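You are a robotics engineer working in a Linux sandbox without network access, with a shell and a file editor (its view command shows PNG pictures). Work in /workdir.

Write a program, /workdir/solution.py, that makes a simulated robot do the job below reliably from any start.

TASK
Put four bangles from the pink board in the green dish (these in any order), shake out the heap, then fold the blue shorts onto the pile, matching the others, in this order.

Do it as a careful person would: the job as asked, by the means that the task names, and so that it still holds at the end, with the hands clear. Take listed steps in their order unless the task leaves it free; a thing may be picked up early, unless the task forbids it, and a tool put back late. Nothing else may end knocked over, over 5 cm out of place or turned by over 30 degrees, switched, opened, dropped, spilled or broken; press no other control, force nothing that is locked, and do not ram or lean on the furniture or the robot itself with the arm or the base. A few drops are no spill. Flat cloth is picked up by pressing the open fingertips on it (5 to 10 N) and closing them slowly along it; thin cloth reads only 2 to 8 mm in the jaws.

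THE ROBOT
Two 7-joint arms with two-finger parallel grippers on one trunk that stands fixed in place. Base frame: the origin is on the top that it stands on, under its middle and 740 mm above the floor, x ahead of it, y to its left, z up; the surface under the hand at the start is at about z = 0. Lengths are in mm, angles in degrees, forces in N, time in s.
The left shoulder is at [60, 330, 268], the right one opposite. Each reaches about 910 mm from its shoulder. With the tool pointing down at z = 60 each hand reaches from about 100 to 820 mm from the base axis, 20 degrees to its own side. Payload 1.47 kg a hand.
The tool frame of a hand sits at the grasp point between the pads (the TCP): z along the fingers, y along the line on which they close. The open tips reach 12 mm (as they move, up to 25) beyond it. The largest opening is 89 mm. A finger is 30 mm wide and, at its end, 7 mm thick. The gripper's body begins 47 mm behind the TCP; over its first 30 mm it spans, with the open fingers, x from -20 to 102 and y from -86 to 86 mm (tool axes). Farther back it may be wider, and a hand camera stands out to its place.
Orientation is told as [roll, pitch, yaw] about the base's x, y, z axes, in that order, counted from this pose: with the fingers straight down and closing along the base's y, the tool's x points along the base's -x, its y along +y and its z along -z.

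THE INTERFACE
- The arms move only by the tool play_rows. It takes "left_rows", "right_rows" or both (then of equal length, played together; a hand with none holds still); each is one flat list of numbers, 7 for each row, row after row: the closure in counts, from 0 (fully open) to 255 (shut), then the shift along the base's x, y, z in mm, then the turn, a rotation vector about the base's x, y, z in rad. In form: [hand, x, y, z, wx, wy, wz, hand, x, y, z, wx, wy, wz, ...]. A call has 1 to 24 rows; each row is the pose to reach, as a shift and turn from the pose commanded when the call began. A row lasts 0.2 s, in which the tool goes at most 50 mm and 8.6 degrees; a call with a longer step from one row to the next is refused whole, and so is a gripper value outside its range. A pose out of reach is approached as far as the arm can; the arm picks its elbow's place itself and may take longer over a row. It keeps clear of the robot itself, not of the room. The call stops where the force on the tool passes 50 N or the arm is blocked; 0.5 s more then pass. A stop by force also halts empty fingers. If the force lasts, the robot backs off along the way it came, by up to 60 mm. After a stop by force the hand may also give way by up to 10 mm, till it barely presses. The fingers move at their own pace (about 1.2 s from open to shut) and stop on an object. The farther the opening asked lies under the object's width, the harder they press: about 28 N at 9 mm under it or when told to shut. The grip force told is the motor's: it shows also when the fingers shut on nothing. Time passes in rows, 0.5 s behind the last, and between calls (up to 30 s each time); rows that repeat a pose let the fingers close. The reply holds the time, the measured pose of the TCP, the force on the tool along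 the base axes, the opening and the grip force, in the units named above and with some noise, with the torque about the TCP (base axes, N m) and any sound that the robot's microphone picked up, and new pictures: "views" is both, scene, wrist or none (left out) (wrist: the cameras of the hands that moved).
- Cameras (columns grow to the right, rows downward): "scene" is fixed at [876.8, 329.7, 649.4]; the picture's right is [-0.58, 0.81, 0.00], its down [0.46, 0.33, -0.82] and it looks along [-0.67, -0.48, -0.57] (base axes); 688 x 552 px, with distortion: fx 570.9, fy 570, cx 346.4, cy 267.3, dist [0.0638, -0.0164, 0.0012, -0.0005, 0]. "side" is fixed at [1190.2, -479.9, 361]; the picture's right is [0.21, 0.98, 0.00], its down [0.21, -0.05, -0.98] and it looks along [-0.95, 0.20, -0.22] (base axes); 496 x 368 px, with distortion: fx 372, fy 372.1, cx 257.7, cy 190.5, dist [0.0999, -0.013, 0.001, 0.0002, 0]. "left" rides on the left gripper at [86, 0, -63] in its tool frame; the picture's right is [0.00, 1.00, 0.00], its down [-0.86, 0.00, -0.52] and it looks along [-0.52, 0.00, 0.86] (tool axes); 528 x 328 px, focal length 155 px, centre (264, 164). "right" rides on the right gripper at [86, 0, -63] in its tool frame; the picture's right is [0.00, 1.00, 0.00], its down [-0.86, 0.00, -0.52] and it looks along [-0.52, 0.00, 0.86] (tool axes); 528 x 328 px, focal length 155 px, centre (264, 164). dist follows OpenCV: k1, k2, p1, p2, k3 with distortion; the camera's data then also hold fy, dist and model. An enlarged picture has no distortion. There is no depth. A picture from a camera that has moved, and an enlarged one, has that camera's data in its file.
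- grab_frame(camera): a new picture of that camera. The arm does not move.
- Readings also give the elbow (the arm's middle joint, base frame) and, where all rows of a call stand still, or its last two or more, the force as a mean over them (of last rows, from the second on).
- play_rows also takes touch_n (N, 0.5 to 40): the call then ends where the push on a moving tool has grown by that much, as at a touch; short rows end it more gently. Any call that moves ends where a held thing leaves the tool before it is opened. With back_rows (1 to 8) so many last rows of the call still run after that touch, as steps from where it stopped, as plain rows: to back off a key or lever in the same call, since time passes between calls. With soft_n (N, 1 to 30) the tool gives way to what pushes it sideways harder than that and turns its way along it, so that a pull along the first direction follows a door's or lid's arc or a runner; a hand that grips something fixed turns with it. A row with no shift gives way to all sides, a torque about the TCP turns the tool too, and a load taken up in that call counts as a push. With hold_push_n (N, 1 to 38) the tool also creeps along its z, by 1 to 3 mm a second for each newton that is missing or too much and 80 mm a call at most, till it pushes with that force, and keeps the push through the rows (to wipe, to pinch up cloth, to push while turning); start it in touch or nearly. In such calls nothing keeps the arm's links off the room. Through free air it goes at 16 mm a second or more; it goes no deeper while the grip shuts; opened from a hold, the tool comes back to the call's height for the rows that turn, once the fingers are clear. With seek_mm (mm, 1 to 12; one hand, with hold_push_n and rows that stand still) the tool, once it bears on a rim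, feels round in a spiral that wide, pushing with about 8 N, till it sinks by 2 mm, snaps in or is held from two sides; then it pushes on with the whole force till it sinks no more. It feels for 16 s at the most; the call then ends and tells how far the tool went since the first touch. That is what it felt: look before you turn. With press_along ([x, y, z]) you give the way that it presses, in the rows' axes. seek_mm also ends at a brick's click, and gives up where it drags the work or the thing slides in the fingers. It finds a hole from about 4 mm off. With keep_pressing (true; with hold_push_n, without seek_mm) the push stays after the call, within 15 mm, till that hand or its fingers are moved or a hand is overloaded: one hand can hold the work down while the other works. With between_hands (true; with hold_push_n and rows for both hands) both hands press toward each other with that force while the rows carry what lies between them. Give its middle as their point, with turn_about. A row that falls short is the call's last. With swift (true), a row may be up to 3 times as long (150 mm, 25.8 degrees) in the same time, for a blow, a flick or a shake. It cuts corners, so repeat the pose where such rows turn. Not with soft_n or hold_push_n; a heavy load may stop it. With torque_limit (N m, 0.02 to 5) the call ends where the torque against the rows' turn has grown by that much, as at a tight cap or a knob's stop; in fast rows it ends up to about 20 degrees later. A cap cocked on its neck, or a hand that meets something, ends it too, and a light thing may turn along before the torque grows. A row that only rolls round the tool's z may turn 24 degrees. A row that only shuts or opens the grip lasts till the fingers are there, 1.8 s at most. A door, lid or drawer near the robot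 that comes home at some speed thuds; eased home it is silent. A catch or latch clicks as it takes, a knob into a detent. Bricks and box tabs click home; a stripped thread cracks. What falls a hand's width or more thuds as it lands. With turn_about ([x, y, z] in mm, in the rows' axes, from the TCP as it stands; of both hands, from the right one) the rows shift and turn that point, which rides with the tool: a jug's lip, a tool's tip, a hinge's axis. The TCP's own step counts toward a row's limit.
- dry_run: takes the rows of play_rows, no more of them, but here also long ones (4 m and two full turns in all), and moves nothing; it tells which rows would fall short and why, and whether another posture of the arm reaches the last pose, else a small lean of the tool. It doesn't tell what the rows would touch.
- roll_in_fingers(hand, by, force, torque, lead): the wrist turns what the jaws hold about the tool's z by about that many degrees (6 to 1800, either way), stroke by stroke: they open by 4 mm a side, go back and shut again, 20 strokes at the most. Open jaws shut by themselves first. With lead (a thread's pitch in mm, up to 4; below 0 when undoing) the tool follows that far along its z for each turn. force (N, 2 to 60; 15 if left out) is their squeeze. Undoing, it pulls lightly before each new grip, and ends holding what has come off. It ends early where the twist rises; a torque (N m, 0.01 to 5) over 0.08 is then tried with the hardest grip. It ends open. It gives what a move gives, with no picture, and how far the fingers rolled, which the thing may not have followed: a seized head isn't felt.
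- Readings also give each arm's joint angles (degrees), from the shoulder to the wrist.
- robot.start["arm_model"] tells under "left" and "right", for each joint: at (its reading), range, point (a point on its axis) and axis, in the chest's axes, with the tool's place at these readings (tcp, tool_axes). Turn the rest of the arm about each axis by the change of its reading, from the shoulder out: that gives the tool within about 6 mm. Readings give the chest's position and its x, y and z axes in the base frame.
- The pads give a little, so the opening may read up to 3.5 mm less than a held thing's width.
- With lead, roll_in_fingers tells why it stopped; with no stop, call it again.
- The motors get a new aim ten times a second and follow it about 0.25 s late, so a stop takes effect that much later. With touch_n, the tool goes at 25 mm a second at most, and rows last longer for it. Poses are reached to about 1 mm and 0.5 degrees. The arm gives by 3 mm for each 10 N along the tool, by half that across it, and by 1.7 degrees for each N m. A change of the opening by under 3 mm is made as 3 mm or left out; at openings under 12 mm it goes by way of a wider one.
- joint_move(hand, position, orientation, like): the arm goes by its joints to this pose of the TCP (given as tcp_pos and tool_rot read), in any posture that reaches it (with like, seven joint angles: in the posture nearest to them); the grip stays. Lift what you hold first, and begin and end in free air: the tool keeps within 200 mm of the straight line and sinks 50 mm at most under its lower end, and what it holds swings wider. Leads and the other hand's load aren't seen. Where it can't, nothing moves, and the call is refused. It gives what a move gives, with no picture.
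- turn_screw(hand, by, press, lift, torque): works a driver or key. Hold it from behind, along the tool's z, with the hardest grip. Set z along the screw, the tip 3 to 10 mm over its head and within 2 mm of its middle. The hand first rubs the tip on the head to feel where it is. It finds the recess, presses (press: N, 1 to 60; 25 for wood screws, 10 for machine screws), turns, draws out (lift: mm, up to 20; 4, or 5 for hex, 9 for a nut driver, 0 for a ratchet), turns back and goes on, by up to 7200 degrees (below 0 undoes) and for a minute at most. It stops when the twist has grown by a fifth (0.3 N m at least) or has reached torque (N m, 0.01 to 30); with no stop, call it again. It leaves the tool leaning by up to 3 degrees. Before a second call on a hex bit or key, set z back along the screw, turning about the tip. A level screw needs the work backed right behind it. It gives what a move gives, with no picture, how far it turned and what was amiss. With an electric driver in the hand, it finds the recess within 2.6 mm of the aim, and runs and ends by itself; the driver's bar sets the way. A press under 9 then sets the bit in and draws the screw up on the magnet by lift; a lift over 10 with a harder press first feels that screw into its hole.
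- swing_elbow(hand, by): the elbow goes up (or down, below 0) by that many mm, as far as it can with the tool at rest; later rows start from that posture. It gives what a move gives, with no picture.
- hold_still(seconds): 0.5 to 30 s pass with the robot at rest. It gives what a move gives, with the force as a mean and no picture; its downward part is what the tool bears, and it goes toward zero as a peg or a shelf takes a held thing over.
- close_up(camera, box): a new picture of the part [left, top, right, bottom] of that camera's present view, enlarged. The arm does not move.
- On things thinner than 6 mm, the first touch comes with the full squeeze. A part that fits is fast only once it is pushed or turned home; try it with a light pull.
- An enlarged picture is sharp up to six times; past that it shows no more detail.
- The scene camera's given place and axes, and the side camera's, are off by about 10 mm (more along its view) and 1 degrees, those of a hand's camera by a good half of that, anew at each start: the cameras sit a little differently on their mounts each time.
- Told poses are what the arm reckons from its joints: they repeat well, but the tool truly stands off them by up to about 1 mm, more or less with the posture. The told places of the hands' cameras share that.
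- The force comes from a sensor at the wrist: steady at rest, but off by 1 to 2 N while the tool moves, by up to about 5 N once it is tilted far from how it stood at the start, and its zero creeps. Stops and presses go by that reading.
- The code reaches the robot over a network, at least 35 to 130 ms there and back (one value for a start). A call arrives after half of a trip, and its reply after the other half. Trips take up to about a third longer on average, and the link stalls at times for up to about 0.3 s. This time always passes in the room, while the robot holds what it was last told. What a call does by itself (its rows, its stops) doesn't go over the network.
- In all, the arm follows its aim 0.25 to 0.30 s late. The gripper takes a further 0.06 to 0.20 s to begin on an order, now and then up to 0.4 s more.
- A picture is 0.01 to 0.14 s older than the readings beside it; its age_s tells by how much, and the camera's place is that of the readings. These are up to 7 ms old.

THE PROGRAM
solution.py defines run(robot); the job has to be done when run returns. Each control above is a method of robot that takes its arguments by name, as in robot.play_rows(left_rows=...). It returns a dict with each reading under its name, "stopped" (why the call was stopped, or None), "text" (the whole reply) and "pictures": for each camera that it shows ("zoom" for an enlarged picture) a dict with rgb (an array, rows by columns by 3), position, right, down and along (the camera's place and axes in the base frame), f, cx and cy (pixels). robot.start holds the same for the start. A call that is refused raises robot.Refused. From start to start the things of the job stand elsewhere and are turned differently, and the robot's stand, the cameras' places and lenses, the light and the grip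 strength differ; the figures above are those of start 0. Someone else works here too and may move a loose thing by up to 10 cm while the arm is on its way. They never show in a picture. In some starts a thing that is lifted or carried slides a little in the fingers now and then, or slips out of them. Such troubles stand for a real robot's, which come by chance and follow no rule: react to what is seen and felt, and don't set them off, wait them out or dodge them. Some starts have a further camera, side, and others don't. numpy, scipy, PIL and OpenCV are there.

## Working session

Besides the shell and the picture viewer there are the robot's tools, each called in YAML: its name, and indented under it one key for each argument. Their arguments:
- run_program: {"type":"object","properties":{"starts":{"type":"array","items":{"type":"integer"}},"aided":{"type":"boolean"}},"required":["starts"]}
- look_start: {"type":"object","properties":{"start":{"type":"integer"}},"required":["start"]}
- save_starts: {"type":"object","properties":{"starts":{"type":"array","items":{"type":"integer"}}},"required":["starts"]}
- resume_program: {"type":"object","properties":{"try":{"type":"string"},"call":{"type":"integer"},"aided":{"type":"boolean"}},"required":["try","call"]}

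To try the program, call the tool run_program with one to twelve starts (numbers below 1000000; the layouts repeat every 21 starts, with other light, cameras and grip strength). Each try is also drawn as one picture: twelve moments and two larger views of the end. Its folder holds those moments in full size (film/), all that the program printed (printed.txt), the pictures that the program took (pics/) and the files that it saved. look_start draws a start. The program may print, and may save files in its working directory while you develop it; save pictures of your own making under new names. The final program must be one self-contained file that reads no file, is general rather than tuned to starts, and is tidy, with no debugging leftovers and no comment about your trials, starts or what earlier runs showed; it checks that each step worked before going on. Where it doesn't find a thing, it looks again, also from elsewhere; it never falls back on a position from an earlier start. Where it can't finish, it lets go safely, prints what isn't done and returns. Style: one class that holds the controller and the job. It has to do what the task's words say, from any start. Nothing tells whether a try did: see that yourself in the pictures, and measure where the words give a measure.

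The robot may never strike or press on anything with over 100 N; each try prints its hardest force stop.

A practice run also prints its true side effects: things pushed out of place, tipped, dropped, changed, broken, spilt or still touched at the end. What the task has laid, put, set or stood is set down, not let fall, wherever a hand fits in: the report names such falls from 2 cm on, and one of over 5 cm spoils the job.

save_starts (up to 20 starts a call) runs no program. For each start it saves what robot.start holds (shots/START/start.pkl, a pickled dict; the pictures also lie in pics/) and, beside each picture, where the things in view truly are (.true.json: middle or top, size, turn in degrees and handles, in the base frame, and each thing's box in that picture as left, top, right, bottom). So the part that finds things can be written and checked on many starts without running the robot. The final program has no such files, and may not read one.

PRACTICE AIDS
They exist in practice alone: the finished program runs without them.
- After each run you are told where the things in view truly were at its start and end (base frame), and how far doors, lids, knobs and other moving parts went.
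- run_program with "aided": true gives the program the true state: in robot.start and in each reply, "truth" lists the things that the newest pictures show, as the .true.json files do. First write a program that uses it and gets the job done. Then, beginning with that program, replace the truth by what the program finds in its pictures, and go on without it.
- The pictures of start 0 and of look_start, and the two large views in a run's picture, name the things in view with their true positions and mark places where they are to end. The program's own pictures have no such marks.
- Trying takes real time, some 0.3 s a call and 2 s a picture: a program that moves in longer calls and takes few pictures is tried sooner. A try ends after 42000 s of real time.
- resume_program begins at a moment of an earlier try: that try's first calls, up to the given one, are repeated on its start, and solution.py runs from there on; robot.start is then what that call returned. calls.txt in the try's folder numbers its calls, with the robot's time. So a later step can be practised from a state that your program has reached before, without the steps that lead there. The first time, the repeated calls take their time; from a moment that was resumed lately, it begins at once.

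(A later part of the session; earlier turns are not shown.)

View /workdir/tmp/a.png

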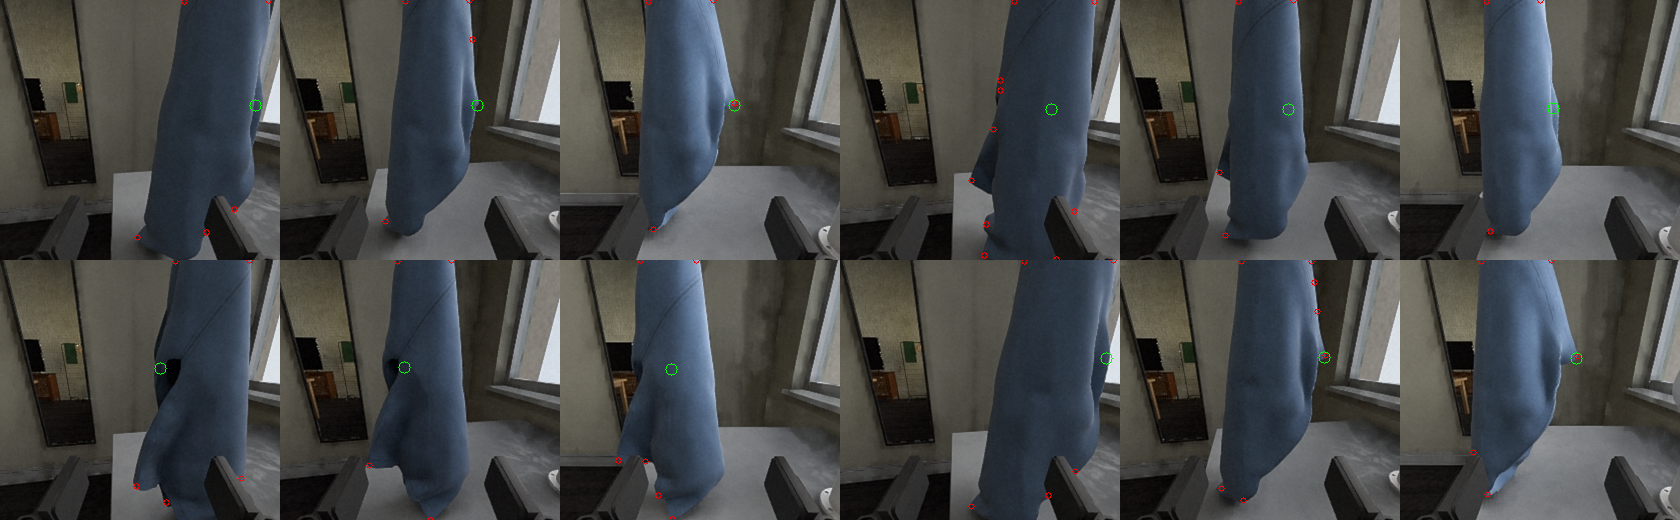

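```bash
cd /workdir; wc -l src/job.py; sed -n 1,420p src/job.py
```

```text
1187 src/job.py
"""Put the bangles in the dish, shake out the shorts and fold them onto the pile.

Lengths are in mm and angles in degrees, in the robot's base frame.
"""
from functools import partial
from itertools import combinations

import cv2
import numpy as np
from scipy.ndimage import minimum_filter1d
from scipy.optimize import least_squares
from scipy.spatial.transform import Rotation

HANDS = ("left", "right")
SHOULDER = {"left": np.array([60.0, 330.0]), "right": np.array([60.0, -330.0])}
DOWN = np.diag([-1.0, 1.0, -1.0])
UP = np.array([0.0, 0.0, 1.0])
OPEN = 89.0
TABLE_FRONT = 600.0
HANGER = np.array([420.0, -420.0, 630.0])

BANGLES = 4
RING_RADIUS = 26.5
RING_HEIGHT = 14.0
DISH_SIDE = 145.0
DISH_RIM = 30.0
DISH_CELL = 46.0
PILE_TOP = 43.0
PILE_LENGTH = 280.0
PILE_WIDTH = 319.0
WAIST = 375.0
WAISTBAND = 37.0
RISE = 285.0
BITE = 40.0
ATTEMPTS = 14
PATIENCE = 2400.0


def unit(angle):
    return np.array([np.cos(np.radians(angle)), np.sin(np.radians(angle)), 0.0])


def heading(vector):
    return float(np.degrees(np.arctan2(vector[1], vector[0])))


def wrap(angle, middle=0.0, period=360.0):
    return (angle - middle + period / 2) % period + middle - period / 2


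def at(point, z):
    return np.array([point[0], point[1], z], float)


def apart(a, b):
    return float(np.hypot(a[0] - b[0], a[1] - b[1]))


def tool(spin, lean=0.0, toward=0.0):
    """A hand pointing down, turned by spin, its fingers then leant toward a heading."""
    tilt = Rotation.from_rotvec(unit(toward - 90) * np.radians(lean))
    return (tilt * Rotation.from_euler("z", spin, degrees=True)).as_matrix() @ DOWN


class Job:
    def __init__(self, robot):
        self.robot = robot
        self.now = robot.start
        self.troubles = (RuntimeError, robot.Refused)
        self.opening = {hand: OPEN for hand in HANDS}
        self.mount = {hand: np.zeros(6) for hand in HANDS}
        self.white = {}
        self.dish = None
        self.stored = []
        self.pile = None
        self.let_go = None
        self.laid_end = None
        self.misses = 0

    # Readings

    def position(self, hand):
        return np.array(self.now[hand + "_tcp_pos"], float)

    def rotation(self, hand):
        turn = Rotation.from_euler("xyz", self.now[hand + "_tool_rot"], degrees=True)
        return turn.as_matrix() @ DOWN

    def spin(self, hand):
        """A hand's turn about the vertical, within the range of its wrist."""
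        bearing = heading(self.position(hand)[:2] - SHOULDER[hand])
        return wrap(heading(self.rotation(hand)[:, 1]) - 90, bearing + 180)

    def force(self, hand):
        return np.array(self.now[hand + "_force"], float)

    def gap(self, hand):
        return self.now[hand + "_finger_gap"]

    def holds(self, hand):
        return self.opening[hand] == 0 and self.gap(hand) > 0.8

    def require_hold(self, *hands):
        for hand in hands:
            if not self.holds(hand):
                raise RuntimeError(f"the {hand} hand holds nothing")

    # Motion

    @staticmethod
    def counts(opening):
        return float(np.clip(255 * (1 - opening / OPEN), 0, 255))

    @staticmethod
    def between(start, goal, step, turn):
        """Poses from start to goal, for the same hands, no more than step and turn apart."""
        spans = {hand: (goal[hand][0] - p, Rotation.from_matrix(goal[hand][1] @ r.T).as_rotvec())
                 for hand, (p, r) in start.items()}
        count = max(max(np.linalg.norm(shift) / step, np.degrees(np.linalg.norm(w)) / turn)
                    for shift, w in spans.values())
        count = max(1, int(np.ceil(count)))
        return [{hand: (start[hand][0] + shift * k / count,
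                        Rotation.from_rotvec(w * k / count).as_matrix() @ start[hand][1])
                 for hand, (shift, w) in spans.items()} for k in range(1, count + 1)]

    def poses(self, hands):
        return {hand: (self.position(hand), self.rotation(hand)) for hand in hands}

    def play(self, poses, **options):
        rows = {}
        for hand, (p0, r0) in self.poses(poses[0]).items():
            rows[hand + "_rows"] = [
                float(value) for pose in poses
                for value in (self.counts(self.opening[hand]), *(pose[hand][0] - p0),
                              *Rotation.from_matrix(pose[hand][1] @ r0.T).as_rotvec())]
        self.now = self.robot.play_rows(views="none", **rows, **options)
        return self.now["stopped"]

    def follow(self, waypoints, step=48.0, rest=0, **options):
        """Go through waypoints, each a dict of hand: (position, rotation or None).

        With touch_n, tell whether something was touched; any other stop is an error.
        """
        last = self.poses(waypoints[0])
        path = []
        for waypoint in waypoints:
            goal = {hand: (np.array(p, float), last[hand][1] if r is None else r)
                    for hand, (p, r) in waypoint.items()}
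            path += self.between(last, goal, step, 8.3)
            last = goal
        path += [last] * rest
        while path:
            bridge = self.between(self.poses(last), path[0], 49.5, 8.5)[:-1][:12]
            count = 24 - len(bridge)
            if len(bridge) == 12:
                raise RuntimeError("a pose is out of reach")
            stopped = self.play(bridge + path[:count], **options)
            if stopped and "touch_n" in options and "changed by" in stopped:
                return True
            if stopped:
                raise RuntimeError(stopped)
            path = path[count:]
        return False

    def move(self, hand, position, rotation=None, **options):
        return self.follow([{hand: (position, rotation)}], **options)

    def shift(self, hand, by, **options):
        return self.move(hand, self.position(hand) + by, **options)

    def travel(self, hand, position, spin, lean=0.0, toward=0.0, rest=1):
        """Go through free air to a pose, ending with the elbow up and the wrist unflipped."""
        rotation = tool(spin, lean, toward)
        joints = self.now[hand + "_joint angles"]
        if abs(joints[2]) > 20 or abs(joints[4]) > 80 or joints[5] < 10 or joints[1] < -30:
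            self.by_joints(hand, position, spin, rotation)
        self.follow(self.turning_way(hand, position, spin, lean, toward), rest=rest)
        if abs(self.now[hand + "_joint angles"][2]) > 40:
            self.by_joints(hand, position, spin, rotation)

    def by_joints(self, hand, position, spin, rotation):
        bearing = heading(np.array(position[:2]) - SHOULDER[hand])
        sign = 1 if hand == "right" else -1
        like = [sign * bearing, 0, 0, 110, 0, 70, sign * wrap(bearing + 180 - spin)]
        angles = Rotation.from_matrix(rotation @ DOWN).as_euler("xyz", degrees=True)
        try:
            self.now = self.robot.joint_move(hand=hand, position=[float(v) for v in position],
                                             orientation=angles.tolist(), like=like)
        except self.robot.Refused as refusal:
            print("going straight, as the joint move was refused:", refusal)

    def turning_way(self, hand, position, spin, lean=0.0, toward=0.0):
        """Waypoints to a pose which turn the hand the way round that its wrist allows."""
        way = [{hand: (position, tool(spin, lean, toward))}]
        if abs(spin - self.spin(hand)) > 150:
            halfway = tool((spin + self.spin(hand)) / 2, lean, toward)
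            way.insert(0, {hand: ((self.position(hand) + position) / 2, halfway)})
        return way

    def jaws(self, hands, opening, **options):
        self.opening.update({hand: opening for hand in hands})
        self.play([self.poses(hands)], **options)

    def shut(self, hands, **options):
        """Close the jaws on cloth, and afresh where they stall before the grip is firm."""
        slack = list(hands)
        for attempt in range(7):
            if attempt:
                self.jaws(slack, max(self.gap(hand) for hand in slack) + 7)
            for opening in (4.0, 0.0):
                self.jaws(slack, opening, **options)
            slack = [hand for hand in slack if self.now[hand + "_grasp_force"] < 14]
            if not slack:
                return

    def feel_down(self, hand, point, rotation=None):
        """Lower a hand until it feels the cloth; a touch right at the outset may be a jolt."""
        for _ in range(2):
            height = self.position(hand)[2]
            if not self.move(hand, at(point, 4), rotation, step=10, touch_n=4):
                raise RuntimeError(f"the {hand} hand felt no cloth")
            if self.position(hand)[2] < height - 14:
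                return

    def touch(self, hand, point, rotation=None):
        self.move(hand, at(point, 58 + self.ground(point)), rotation, step=40, rest=1)
        self.feel_down(hand, point)

    def pinch(self, targets, opening, height=0.0, least=2.2, inward=0.0):
        """Press the open fingertips on cloth and gather it; targets is hand: (point, rotation).

        A hand that catches less than least tries again, shifted by inward.
        """
        for _ in range(3):
            self.opening.update({hand: opening for hand in targets})
            self.follow([{hand: (at(p, height + self.ground(p) + z), r) for hand, (p, r) in targets.items()}
                         for z in (100, 58)], step=40, rest=1)
            for hand, (point, rotation) in targets.items():
                if apart(self.position(hand), point) > 12:
                    raise RuntimeError(f"the {hand} hand does not reach the cloth")
                self.feel_down(hand, point, rotation)
            self.shut(list(targets), hold_push_n=7, press_along=[0, 0, -1])
            targets = {hand: (p + inward, r) for hand, (p, r) in targets.items() if self.gap(hand) < least}
            if not targets:
                return
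            self.jaws(list(targets), 20.0)
        raise RuntimeError("the fingers catch too little cloth")

    def slide(self, point, spin, goal, turned=0.0):
        """Press the right hand's open fingers on the shorts and slide them over the table."""
        self.opening["right"] = 80.0
        self.travel("right", at(point, 120), spin, rest=0)
        self.touch("right", point)
        self.move("right", at(goal, self.position("right")[2]), tool(spin + turned), step=15,
                  hold_push_n=6, press_along=[0, 0, -1])
        self.jaws(["right"], OPEN)
        self.shift("right", 100 * UP)

    # Pictures

    def view(self, hand, around=None, size=None):
        """A picture of a hand's camera, enlarged to size mm around a point if one is given."""
        whole = self.balanced(self.robot.grab_frame(camera=hand)["pictures"][hand], hand)
        if around is None:
            return whole
        half = whole["focal"] * size / 2 / np.linalg.norm(around - whole["origin"])
        limit = np.array(whole["rgb"].shape[1::-1])
        middle = np.clip(self.pixels(whole, around), 20, limit - 20)
        box = [*np.maximum(middle - half, 0), *np.minimum(middle + half, limit)]
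        reply = self.robot.close_up(camera=hand, box=[int(v) for v in box])
        return self.balanced(reply["pictures"]["zoom"], hand)

    def balanced(self, picture, hand):
        """A picture with its camera's data, scaled so that the table is a grey of 1."""
        rgb = picture["rgb"].astype(np.float32)
        smooth = cv2.blur(rgb, (5, 5))[::4, ::4].reshape(-1, 3) + 1
        light = smooth.mean(axis=1)
        bright = light > 0.45 * np.percentile(light, 95)
        light, tints = light[bright], (smooth / light[:, None])[bright]
        white = self.white.setdefault(hand, np.median(tints, axis=0))
        grey = np.abs(tints - white).sum(axis=1) < 0.08
        if grey.mean() > 0.15:
            white, light = np.median(tints[grey], axis=0), light[grey]
        return {"rgb": rgb / (white * np.median(light)).astype(np.float32), "hand": hand,
                "origin": np.array(picture["position"], float),
                "axes": np.array([picture[k] for k in ("right", "down", "along")], float).T,
                "focal": picture["f"], "centre": np.array([picture["cx"], picture["cy"]])}

    def camera(self, view):
        """The camera's place and axes, with what is known about its mount put right."""
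        mount = self.mount[view["hand"]]
        turn = Rotation.from_rotvec(np.radians(mount[3:])).as_matrix()
        return view["origin"] + view["axes"] @ mount[:3], view["axes"] @ turn

    def pixels(self, view, points):
        origin, axes = self.camera(view)
        local = (np.asarray(points) - origin) @ axes
        return view["centre"] + view["focal"] * local[..., :2] / np.maximum(local[..., 2:], 1e-3)

    def rays(self, view, pixels):
        origin, axes = self.camera(view)
        local = (np.asarray(pixels, float) - view["centre"]) / view["focal"]
        rays = np.concatenate([local, np.ones_like(local[..., :1])], axis=-1) @ axes.T
        return origin, rays / np.linalg.norm(rays, axis=-1, keepdims=True)

    def sample(self, view, points):
        pixels = self.pixels(view, points).astype(np.float32)
        return cv2.remap(view["rgb"], pixels, None, cv2.INTER_LINEAR)

    def plan(self, view, middle, reach, z):
        """The level plane at height z, a pixel to the mm, x along the rows; and its first point."""
        first = np.array(middle[:2], float) - reach
        x, y = np.meshgrid(*(np.arange(2 * reach) + c for c in first))
        return self.sample(view, np.stack([x, y, np.full_like(x, z)], axis=-1)), first

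    @staticmethod
    def colours(image, blur=1.0):
        """Brightness, and the shares by which green exceeds blue and red."""
        red, green, blue = cv2.split(cv2.GaussianBlur(image, (0, 0), blur))
        total = red + green + blue + 0.15
        return total / 3, (green - blue) / total, (green - red) / total

    @classmethod
    def denim(cls, image):
        light, over_blue, over_red = cls.colours(image)
        return (light > 0.13) & (over_red - over_blue > 0.065) & (over_blue < -0.02)

    @staticmethod
    def border(mask, least):
        """The outline of a mask's largest patch in steps of a pixel; None if under least pixels."""
        found = cv2.findContours(mask.astype(np.uint8), cv2.RETR_EXTERNAL, cv2.CHAIN_APPROX_NONE)[0]
        largest = max(found, key=cv2.contourArea, default=None)
        if largest is None or cv2.contourArea(largest) < least:
            return None
        points = largest[:, 0].astype(float)
        points = sum(np.roll(points, k, axis=0) for k in (-1, 0, 1)) / 3
        length = np.cumsum(np.linalg.norm(points - np.roll(points, 1, axis=0), axis=1))
        marks = np.arange(length[-1])
        return np.stack([np.interp(marks, length, p, period=length[-1]) for p in points.T], axis=1)

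    @staticmethod
    def depth(point, outline):
        """How far a point lies inside an outline; below 0 outside."""
        return cv2.pointPolygonTest(outline[:, :2].astype(np.float32), (float(point[0]), float(point[1])), True)

    @staticmethod
    def corners(outline, span, widest):
        """The indices and angles of an outline's convex corners."""
        back, ahead = ((np.roll(outline, k, axis=0) - outline)[:, :2] @ [1, 1j] for k in (span, -span))
        angles = np.angle(ahead * back.conj(), deg=True) % 360
        sharpest = angles == minimum_filter1d(angles, 2 * span + 1, mode="wrap")
        indices = np.flatnonzero(sharpest & (angles < widest))
        return indices, angles[indices]

    def overlook(self, point, height, spin=180.0, size=None):
        """Look down on a point with the right hand's camera, clear of its fingers."""
        outward = at(point, 0) - 68 * unit(spin - 180) - at(SHOULDER["right"], 0)
        place = at(SHOULDER["right"], height) + outward * max(1, 260 / np.linalg.norm(outward))
        self.opening["right"] = OPEN
        self.travel("right", place, spin, 14, spin - 180)
        return self.view("right", None if size is None else at(point, 0), size)

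    # The things on the board

    def find_rings(self, view, middle, reach):
        """The middles of the golden rings; what belongs to one ring does not count toward another."""
        image, first = self.plan(view, middle, reach, RING_HEIGHT)
        light, over_blue, over_red = self.colours(image)
        gold = np.clip((over_blue - 0.045) / 0.04, 0, 1) * (light > 0.2) * (over_red < 0.01)
        gold = gold.astype(np.float32)
        off = np.abs(np.hypot(*np.mgrid[-40:41, -40:41]) - RING_RADIUS)
        line, band = (kernel / kernel.sum() for kernel in (1.0 * (off < 0.6), np.exp(-off ** 2 / 50)))
        hollow = cv2.blur(gold, (11, 11)) < 0.5
        rings = []
        while True:
            wide = cv2.dilate(gold, cv2.getStructuringElement(cv2.MORPH_ELLIPSE, (9, 9)))
            match, closed = (cv2.filter2D(source, -1, kernel, borderType=cv2.BORDER_CONSTANT)
                             for source, kernel in ((gold, band), (wide, line)))
            match *= hollow & (closed > 0.7)
            if match.max() < 0.15:
                return [ring for ring in rings if ring[0] < TABLE_FRONT]
            place = cv2.minMaxLoc(match)[3]
            rings.append(at(first + place, RING_HEIGHT))
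            cv2.circle(gold, place, int(RING_RADIUS), 0, 11)
            hollow[max(place[1] - 14, 0):place[1] + 15, max(place[0] - 14, 0):place[0] + 15] = False

    def find_dish(self, view, middle, reach):
        """The middle of the dish's rim and the heading of a side."""
        image, first = self.plan(view, middle, reach, DISH_RIM)
        light, over_blue, over_red = self.colours(image)
        green = ((over_red > 0.035) & (over_blue > -0.005) & (light > 0.16)).astype(np.uint8)
        green = cv2.morphologyEx(green, cv2.MORPH_OPEN, np.ones((3, 3), np.uint8))
        count, labels = cv2.connectedComponents(cv2.dilate(green, np.ones((25, 25), np.uint8)))
        for label in range(1, count):
            points = np.argwhere((labels == label) & (green > 0))[:, ::-1].astype(np.float32)
            centre, sides, angle = cv2.minAreaRect(points)
            if all(DISH_SIDE - 12 < side < DISH_SIDE + 25 for side in sides):
                return at(first + centre, DISH_RIM), wrap(angle, 0, 90)
        return None

    def find_pile(self, view, middle, reach):
        """The corner where the top garment's two folds meet, and the heading of its long edge."""
        image, first = self.plan(view, middle, reach, PILE_TOP - 5)
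        light, over_blue, over_red = self.colours(image, 2.0)
        cream = (light > 0.6) & (over_blue > 0.014) & (over_red > -0.04) & (over_red < 0.01)
        cream = cv2.morphologyEx(cream.astype(np.uint8), cv2.MORPH_OPEN, np.ones((15, 15), np.uint8))
        outline = self.border(cream, 45000)
        if outline is None:
            return None
        outline = outline + first
        angle = wrap(cv2.minAreaRect(outline.astype(np.float32))[2], 0, 90)
        for _ in range(3):
            along, across = outline @ unit(angle)[:2], outline @ unit(angle + 90)[:2]
            front, side = np.percentile(along, 95), np.percentile(across, 5)
            on_front = (along > front - 14) & (across > side + 25) & (across < side + 210)
            on_side = (across < side + 14) & (along < front - 25) & (along > front - 240)
            if min(on_front.sum(), on_side.sum()) < 90:
                return None
            slopes = (np.polyfit(along[on_side], across[on_side], 1)[0],
                      -np.polyfit(across[on_front], along[on_front], 1)[0])
```

```bash
cd /workdir; sed -n 420,820p src/job.py
```

```text
                      -np.polyfit(across[on_front], along[on_front], 1)[0])
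            point = (np.median(along[on_front]) * unit(angle)
                     + np.median(across[on_side]) * unit(angle + 90))
            angle += np.degrees(np.mean(slopes))
        return at(point, PILE_TOP - 5), angle

    def calibrate(self, views):
        """Fit the right camera's mount so that several views agree on the things of the board."""
        marks, sightings = [], []
        for view in views:
            things = self.find_dish(view, (450, -80), 400), self.find_pile(view, (260, 0), 340)
            for point in self.find_rings(view, (450, -120), 340) + [t[0] for t in things if t]:
                known = [k for k, mark in enumerate(marks) if np.linalg.norm(mark - point) < 30]
                if not known:
                    marks.append(point)
                sightings.append((view, known[0] if known else len(marks) - 1, self.pixels(view, point)))
        if not sightings:
            return
        marks = np.array(marks)

        def misfit(x):
            self.mount["right"], places = x[:6], x[6:].reshape(-1, 3)
            errors = [(self.pixels(view, places[k]) - pixel) / view["focal"] * 300
                      for view, k, pixel in sightings]
            return np.concatenate([*errors, x[:6] / [5, 5, 10, 0.7, 0.7, 0.7], (places - marks)[:, 2] / 3])

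        start = np.concatenate([self.mount["right"], marks.ravel()])
        self.mount["right"] = least_squares(misfit, start, loss="soft_l1", f_scale=1.5, max_nfev=15).x[:6]

    # The shorts in the pictures

    def cloth_outline(self, view, middle, reach, z=8.0):
        """The outline of the shorts, which lie z above the table or the pile."""
        image, first = self.plan(view, middle, reach, z)
        outline = self.border(self.denim(image), 4000)
        if outline is None:
            return None
        outline = np.column_stack([outline + first, np.zeros(len(outline))])
        origin = self.camera(view)[0]
        raised = outline + (at(origin, 0) - outline) * PILE_TOP / (origin[2] - z)
        return np.where(self.ground(raised)[:, None] > 0, raised, outline)

    def ground(self, points):
        """The height of the pile's top where points lie over it, and 0 elsewhere."""
        if self.pile is None:
            return np.zeros(np.shape(points)[:-1])
        corner, angle = self.pile
        along, across = ((np.asarray(points) - corner) @ unit(angle + a) for a in (180, 90))
        return PILE_TOP * ((along > -10) & (along < PILE_LENGTH + 10) & (across > -10) & (across < PILE_WIDTH))

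    def band_likeness(self, view, tip, along, inward):
        """How much the cloth beside an edge looks like the waistband: stitched, and smooth else."""
        s, t = np.meshgrid(np.arange(12.0, 62.0), np.arange(5.0, WAISTBAND + 15))
        strip = self.sample(view, at(tip, 8) + s[..., None] * along + t[..., None] * inward)
        if self.denim(strip).mean() < 0.9:
            return -2.0
        light = np.log(strip.sum(axis=2) + 0.05)
        above, line, below = light[20:-8], light[24:-4], light[28:]
        stitching = np.minimum(np.clip(above - line, -0.1, 0.1).mean(axis=1),
                               np.clip(below - line, -0.1, 0.1).mean(axis=1)).max()
        shading = np.ptp(np.percentile(cv2.medianBlur(light[:36], 5), [4, 96]))
        return min(stitching / 0.02, 1.5) - max(shading - 0.15, 0) / 0.15

    def waist_corners(self, view, outline):
        """Corners as (likeness to the waist's, tip, way of the waist, way of the side), best first."""
        found = []
        for index, angle in zip(*self.corners(outline, 18, 130)):
            for sign in (1, -1):
                around = np.roll(outline, -index, axis=0)
                waist, side = around[sign * np.arange(8, 66)], around[-sign * np.arange(8, 30)]
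                along = unit(heading(waist[-15:].mean(axis=0) - waist[:15].mean(axis=0)))
                inward = np.cross(UP, along)
                inward *= np.sign((side[-1] - around[0]) @ inward)
                tip = np.median(waist @ inward) * inward + np.median(side @ along) * along
                beside = np.array([[tip - 14 * along + 20 * inward, tip + 20 * along - 14 * inward]])
                if self.sample(view, beside).mean(axis=2).min() > 0.4:
                    likeness = (self.band_likeness(view, tip, along, inward)
                                + np.exp(-np.ptp(waist @ inward) / 5) - abs(angle - 95) / 40)
                    found.append((likeness, tip, along, inward))
        return sorted(found, key=lambda corner: -corner[0])

    def hanging(self, view):
        """Where a picture shows the hanging shorts, lit or in shade, and not the pale sky behind them."""
        light, over_blue, over_red = self.colours(view["rgb"])
        blue = (light > 0.1) & (over_red - over_blue > np.interp(light, (0.9, 1.3), (0.06, 0.08)))
        return cv2.morphologyEx((blue & (over_blue < -0.015)).astype(np.uint8), cv2.MORPH_CLOSE, np.ones((5, 5)))

    def find_free_corner(self, views):
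        """The waist's other corner, where the silhouettes of the hanging shorts agree on a tip."""
        top = self.position("right")
        sights = []
        for view in views:
            outline = self.border(self.hanging(view), 1500)
            if outline is None:
                continue
            distance = np.linalg.norm(view["origin"] - top + WAIST * UP)
            indices, angles = self.corners(outline, max(5, int(18 * view["focal"] / distance)), 145)
            tips = outline[indices]
            inside = np.all((tips > 4) & (tips < np.array(view["rgb"].shape[1::-1]) - 5), axis=1)
            if inside.any():
                sights.append((*self.rays(view, tips[inside]), np.minimum((160 - angles[inside]) / 60, 1)))
        best, corner = 0.85, None
        for (a, first, _), (b, second, _) in combinations(sights, 2):
            for ray in first:
                for other in second:
                    s, t = np.linalg.lstsq(np.stack([ray, -other], axis=1), b - a, rcond=None)[0]
                    point = (a + s * ray + b + t * other) / 2
                    if not (WAIST - 85 < top[2] - point[2] < WAIST + 5 and 40 < apart(point, top) < 160
                            and ray @ other < 0.96):
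                        continue
                    support = sum(
                        np.max(weights * np.exp(-np.sum(np.cross(rays, point - origin) ** 2, axis=1) / 250))
                        for origin, rays, weights in sights)
                    if support > best:
                        best, corner = support, point
        return corner

    @staticmethod
    def in_seam_terms(outline, waist, angle):
        """An outline in two columns: down the middle seam from the waist, and to the seam's left."""
        return (outline - waist) @ np.array([unit(angle), unit(angle + 90)]).T

    def find_seam(self, view, waist):
        """A point and the heading of the stitched line that runs forward from about the waist's middle."""
        levels, offsets = np.arange(50.0, 250.0, 2), np.arange(-64.0, 64.0)
        best = (0.0, None, None)
        for angle in range(-22, 23):
            points = at(waist, 4) + levels[:, None, None] * unit(angle) + offsets[:, None] * unit(angle + 90)
            light = np.log(cv2.blur(self.sample(view, points).sum(axis=2), (1, 5)) + 0.05)
            darkness = np.minimum(light[:, :-8], light[:, 8:]) - light[:, 4:-4]
            score = np.clip(darkness, -0.02, 0.03).mean(axis=0)
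            if score.max() > best[0]:
                best = score.max(), waist + offsets[4 + score.argmax()] * unit(angle + 90), angle
        return best[1:] if best[0] > 0.008 else None

    def measure_open(self, view):
        """The waist's middle, the seam's heading and the outline in their terms, or None."""
        outline = self.cloth_outline(view, (380, -380), 450)
        if outline is None:
            return None
        rear = np.percentile(outline[:, 0], 8)
        right, left = self.sides(outline, rear + 70)
        seam = self.find_seam(view, np.array([rear, (left - right) / 2, 0]))
        if seam is None:
            return None
        waist, angle = seam
        along, across = self.in_seam_terms(outline, waist, angle).T
        on_waist = (np.abs(across) < 50) & (along < 100)
        if on_waist.sum() < 50:
            return None
        waist = waist + np.median(along[on_waist]) * unit(angle)
        shape = self.in_seam_terms(outline, waist, angle)
        if min(self.sides(shape, 40)) < 135 or min(self.sides(shape, RISE + 50)) < 180:
            return None
        return waist, angle, shape

    @staticmethod
    def sides(shape, level):
        """How far an outline in the seam's terms reaches to the right and to the left at a level."""
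        beyond = shape[:, 0] > level
        cut = shape[beyond != np.roll(beyond, 1), 1]
        return (-cut.min(), cut.max()) if len(cut) else (0.0, 0.0)

    def between_legs(self, shape, lowest):
        """The lowest level at which the fingers span the gap between the legs; its middle and width."""
        for level in np.arange(lowest, RISE, -10):
            bare = [across for across in range(-70, 71) if self.depth((level, across), shape) < 0]
            if len(bare) < 68:
                return level, np.mean(bare or [0]), len(bare)
        raise RuntimeError("the legs lie too far apart")

    def measure_halved(self, view):
        """Where the two folds are to meet, the middle fold's heading, the width there and at most."""
        outline = self.cloth_outline(view, (380, -330), 400, z=15.0)
        if outline is None:
            return None
        rear = np.percentile(outline[:, 0], 3)
        cuts = [outline[np.abs(outline[:, 0] - rear - s) < 3] for s in range(40, 290, 20)]
        if min(len(cut) for cut in cuts) < 2:
            return None
        edge = np.array([cut[cut[:, 1].argmin()] for cut in cuts])
        angle = np.degrees(np.arctan(np.polyfit(edge[:, 0], edge[:, 1], 1)[0]))
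        relative = outline - edge.mean(axis=0)
        along, across = relative @ unit(angle), relative @ unit(angle + 90)
        on_waist = (along < -60) & (across > 25) & (across < WAIST / 2 - 35)
        if on_waist.sum() < 50:
            return None
        fold = np.median(along[on_waist]) + PILE_LENGTH
        cut, band = (across[np.abs(along - s) < 8] for s in (fold, fold - PILE_LENGTH + 30))
        if min(len(cut), len(band)) < 2 or not (220 < np.ptp(cut) < 320 and 120 < np.ptp(band) < 235):
            return None
        corner = edge.mean(axis=0) + fold * unit(angle) + cut.min() * unit(angle + 90)
        return corner, angle, np.ptp(cut), across.max() - cut.min()

    def measure_folded(self, view):
        """How far the shorts reach beyond the pile's front, rear, right and left edges, or None."""
        corner, angle = self.pile
        image, first = self.plan(view, corner, 450, PILE_TOP + 10)
        outline = self.border(self.denim(image), 4000)
        if outline is None:
            return None
        along, across = self.in_seam_terms(np.insert(outline + first, 2, 0, axis=1), corner, angle).T
        return np.array([along.max(), -PILE_LENGTH - along.min(), -across.min(), across.max() - PILE_WIDTH])

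    # The bangles

    def survey(self, first):
        """Look over the board from several places; give the bangles that lie outside the dish."""
        places = [((420, -270), 300, 150), ((370, 30), 380, 190), ((480, -50), 220, 260)]
        views = [self.overlook(*place) for place in places]
        if first:
            self.calibrate(views)
        self.locate_pile(views)
        sighted = [dish for dish in (self.find_dish(view, (450, -80), 400) for view in views) if dish]
        if not sighted:
            raise RuntimeError("the dish is not in sight")
        self.dish = sighted[0]
        self.inspect_dish()
        loose = []
        for view in views:
            for ring in self.find_rings(view, (380, -200), 450):
                if not self.in_dish(ring) and all(apart(ring, other) > 35 for other in loose):
                    loose.append(ring)
        return loose

    def locate_pile(self, views):
        """Note where the pile lies, if that is not known yet or it has been moved."""
        sighted = [pile for pile in (self.find_pile(view, (260, 0), 340) for view in views) if pile]
        if sighted:
            pile = tuple(np.median(part, axis=0) for part in zip(*sighted))
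            if self.pile is None or apart(pile[0], self.pile[0]) > 10 or abs(pile[1] - self.pile[1]) > 3:
                self.pile = pile

    def in_dish(self, point):
        middle, angle = self.dish
        return max(abs((point - middle) @ unit(angle + a)) for a in (0, 90)) < DISH_SIDE / 2

    def seated(self, ring):
        """Whether a bangle lies flat in a corner of the dish and leaves room for the others."""
        middle, angle = self.dish
        return any(apart(ring, middle + DISH_CELL * unit(angle + a)) < 9 for a in (45, 135, -45, -135))

    def inspect_dish(self):
        """Look at the dish from right above it, and note where bangles lie in it."""
        for height in (170, 300):
            spin = wrap(heading(self.dish[0][:2] - SHOULDER["right"]) + 180, 180)
            view = self.overlook(self.dish[0], height, spin, size=1.8 * height)
            dish = self.find_dish(view, self.dish[0], 220)
            if dish:
                self.dish = dish
                self.stored = [ring - dish[0] for ring in self.find_rings(view, dish[0], 120)
                               if self.in_dish(ring)]
                return
        raise RuntimeError("the dish is not where it was")

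    def clearance(self, point, rings):
        """The distance from a point to the nearest thing on the board."""
        boxes = [(*self.dish, [DISH_SIDE / 2, DISH_SIDE / 2])]
        if self.pile:
            corner, angle = self.pile
            middle = corner - PILE_LENGTH / 2 * unit(angle) + PILE_WIDTH / 2 * unit(angle + 90)
            boxes.append((middle, angle, [PILE_LENGTH / 2 + 12, PILE_WIDTH / 2 + 12]))
        gaps = [apart(point, ring) - RING_RADIUS - 3 for ring in rings]
        for middle, angle, half in boxes:
            local = np.abs([(point - middle) @ unit(angle + a) for a in (0, 90)])
            gaps.append(np.linalg.norm(np.maximum(local - half, 0)))
        return min(gaps)

    def take_bangle(self, ring, rings, side, spin):
        """Pinch a bangle's wall; side is where the hand is to be of it once it is turned to spin."""
        for _ in range(3):
            others = [other for other in rings if apart(other, ring) > 35]
            bearing = heading(ring[:2] - SHOULDER["right"])
            turn = max((t for t in range(-180, 180, 15) if 25 < spin + t - bearing < 335),
                       key=lambda t: min(self.clearance(ring + 50 * unit(side + t), others), 34) - abs(t) / 40)
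            self.opening["right"] = 30.0
            self.travel("right", at(ring + RING_RADIUS * unit(side + turn), 105), spin + turn)
            rings = [seen for seen in self.find_rings(self.view("right"), ring, 170) if not self.seated(seen)]
            expected, ring = ring, min(rings, key=lambda seen: apart(seen, ring), default=None)
            if ring is None:
                return False
            if apart(ring, expected) < 12:
                break
        else:
            return False
        wall = ring + RING_RADIUS * unit(side + turn)
        self.move("right", at(wall, 56), step=30)
        self.move("right", at(wall, 16), step=10, touch_n=3)
        if self.position("right")[2] < 38:
            self.shift("right", 7 * UP)
            self.jaws(["right"], 0.0)
        self.move("right", at(wall, 80), step=30)
        return self.holds("right")

    def set_bangle(self, cell, spin):
        """Set the held bangle down in the corner of the dish that lies at heading cell."""
        for _ in range(3):
            middle, angle = self.dish
            turn = wrap(angle + 45 - cell, 0, 90)
            place = middle + (DISH_CELL - RING_RADIUS) * unit(cell + turn)
            self.follow(self.turning_way("right", at(place, 80), spin + turn), rest=1)
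            self.require_hold("right")
            dish = self.find_dish(self.view("right"), middle, 220)
            if not dish or apart(dish[0], middle) > 16:
                self.shift("right", 130 * UP, rest=1)
                dish = self.find_dish(self.view("right"), middle, 260)
                self.shift("right", -130 * UP)
            if not dish or apart(dish[0], middle) < 16:
                break
            self.dish = dish
        for nudge in (0, -5, 5, 0):
            spot = place + nudge * unit(cell + turn)
            self.move("right", at(spot, 70))
            self.move("right", at(spot, 24), step=7, touch_n=3)
            if self.position("right")[2] < 48:
                break
        self.jaws(["right"], 20.0)
        self.move("right", at(spot, 100), step=40)

    def store_bangles(self):
        loose = self.survey(first=True)
        for count in range(5 * BANGLES):
            middle, angle = self.dish
            stored = [middle + offset for offset in self.stored]
            astray = [ring for ring in stored if not self.seated(ring) and count < 3 * BANGLES]
            if len(stored) >= BANGLES and not astray:
                return
            if not astray and not loose:
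                loose = self.survey(first=False)
                continue
            ring = astray[0] if astray else loose.pop(int(np.argmin([apart(ring, middle) for ring in loose])))
            cell = max((angle + a for a in (45, 135, -45, -135)), key=lambda a: min(
                [apart(middle + DISH_CELL * unit(a), other) for other in stored if other is not ring] + [55]))
            spin = wrap(cell - 90, 215, 180)
            try:
                if self.take_bangle(ring, loose, cell + 180, spin):
                    self.set_bangle(cell, spin)
            except self.troubles as trouble:
                print("with a bangle:", trouble)
                self.release("right")
            self.inspect_dish()
        raise RuntimeError(f"only {len(self.stored)} bangles are in the dish")

    # The shorts

    def find_shorts(self):
        """A view of the shorts from right above them, and their outline in it."""
        for middle in ((230, -640), (400, -400), (350, -50)):
            view = self.overlook(middle, 420)
            for look in range(3):
                outline = self.cloth_outline(view, middle, 450)
                if outline is None:
                    break
                expected, middle = middle, (outline.min(axis=0) + outline.max(axis=0)) / 2
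                if look == 2 or (look == 1 and apart(middle, expected) < 22):
                    return view, outline
                size = np.ptp(outline, axis=0).max() + 120
                view = self.overlook(middle, np.clip(size - 80, 260, 440), size=size)
        raise RuntimeError("the shorts are not in sight")

    def within_reach(self, point):
        """Whether the right hand can pinch at a point without meeting anything else."""
        return (205 < apart(point, SHOULDER["right"]) < 700 and -100 < point[0] < TABLE_FRONT - 25
                and self.clearance(point, []) > 25)

    def corner_grips(self, view, outline, least):
        """Place, spin and handedness for pinching what may be an end of the waistband, best first."""
        grips = []
        for likeness, tip, along, down in self.waist_corners(view, outline):
            spot = tip + (1 + BITE / 2) * along + 22 * down
            bearing = heading(spot[:2] - SHOULDER["right"])
            spin = np.clip(wrap(heading(-down), bearing + 180), bearing + 10, bearing + 350)
            if likeness > least and self.within_reach(spot):
                grips.append((spot, spin, np.sign(np.cross(down, along)[2])))
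        return grips

    def pick_corner(self, view, outline):
        """Pinch an end of the waistband with the right hand; give its handedness, or 0 if none shows."""
        for spot, spin, _ in self.corner_grips(view, outline, least=0.8)[:3]:
            for _ in range(3):
                self.travel("right", at(spot, 150), spin)
                view = self.view("right", at(spot, 0), 300)
                outline = self.cloth_outline(view, spot, 200)
                grips = [] if outline is None else self.corner_grips(view, outline, least=1.15)
                if not grips:
                    break
                expected, (spot, spin, handed) = spot, grips[0]
                if apart(spot, expected) < 15:
                    self.pinch({"right": (spot, tool(spin))}, BITE, 20, inward=6 * handed * unit(spin - 90))
                    return handed
        return 0

    def draw_out(self, view, outline):
        """Slide the shorts outward if an end of the waistband lies too near the right arm's foot."""
        foot, spots = at(SHOULDER["right"], 0), self.inner_spots(outline)
        for likeness, tip, _, _ in self.waist_corners(view, outline):
            if likeness > 0.8 and apart(tip, foot) < 225 and tip[1] < foot[1] - 80 and spots:
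                spot = min(spots, key=lambda spot: apart(spot, tip))
                return self.slide(spot, heading(spot - foot) + 150, spot + (0, -90, 0))

    def inner_spots(self, outline):
```

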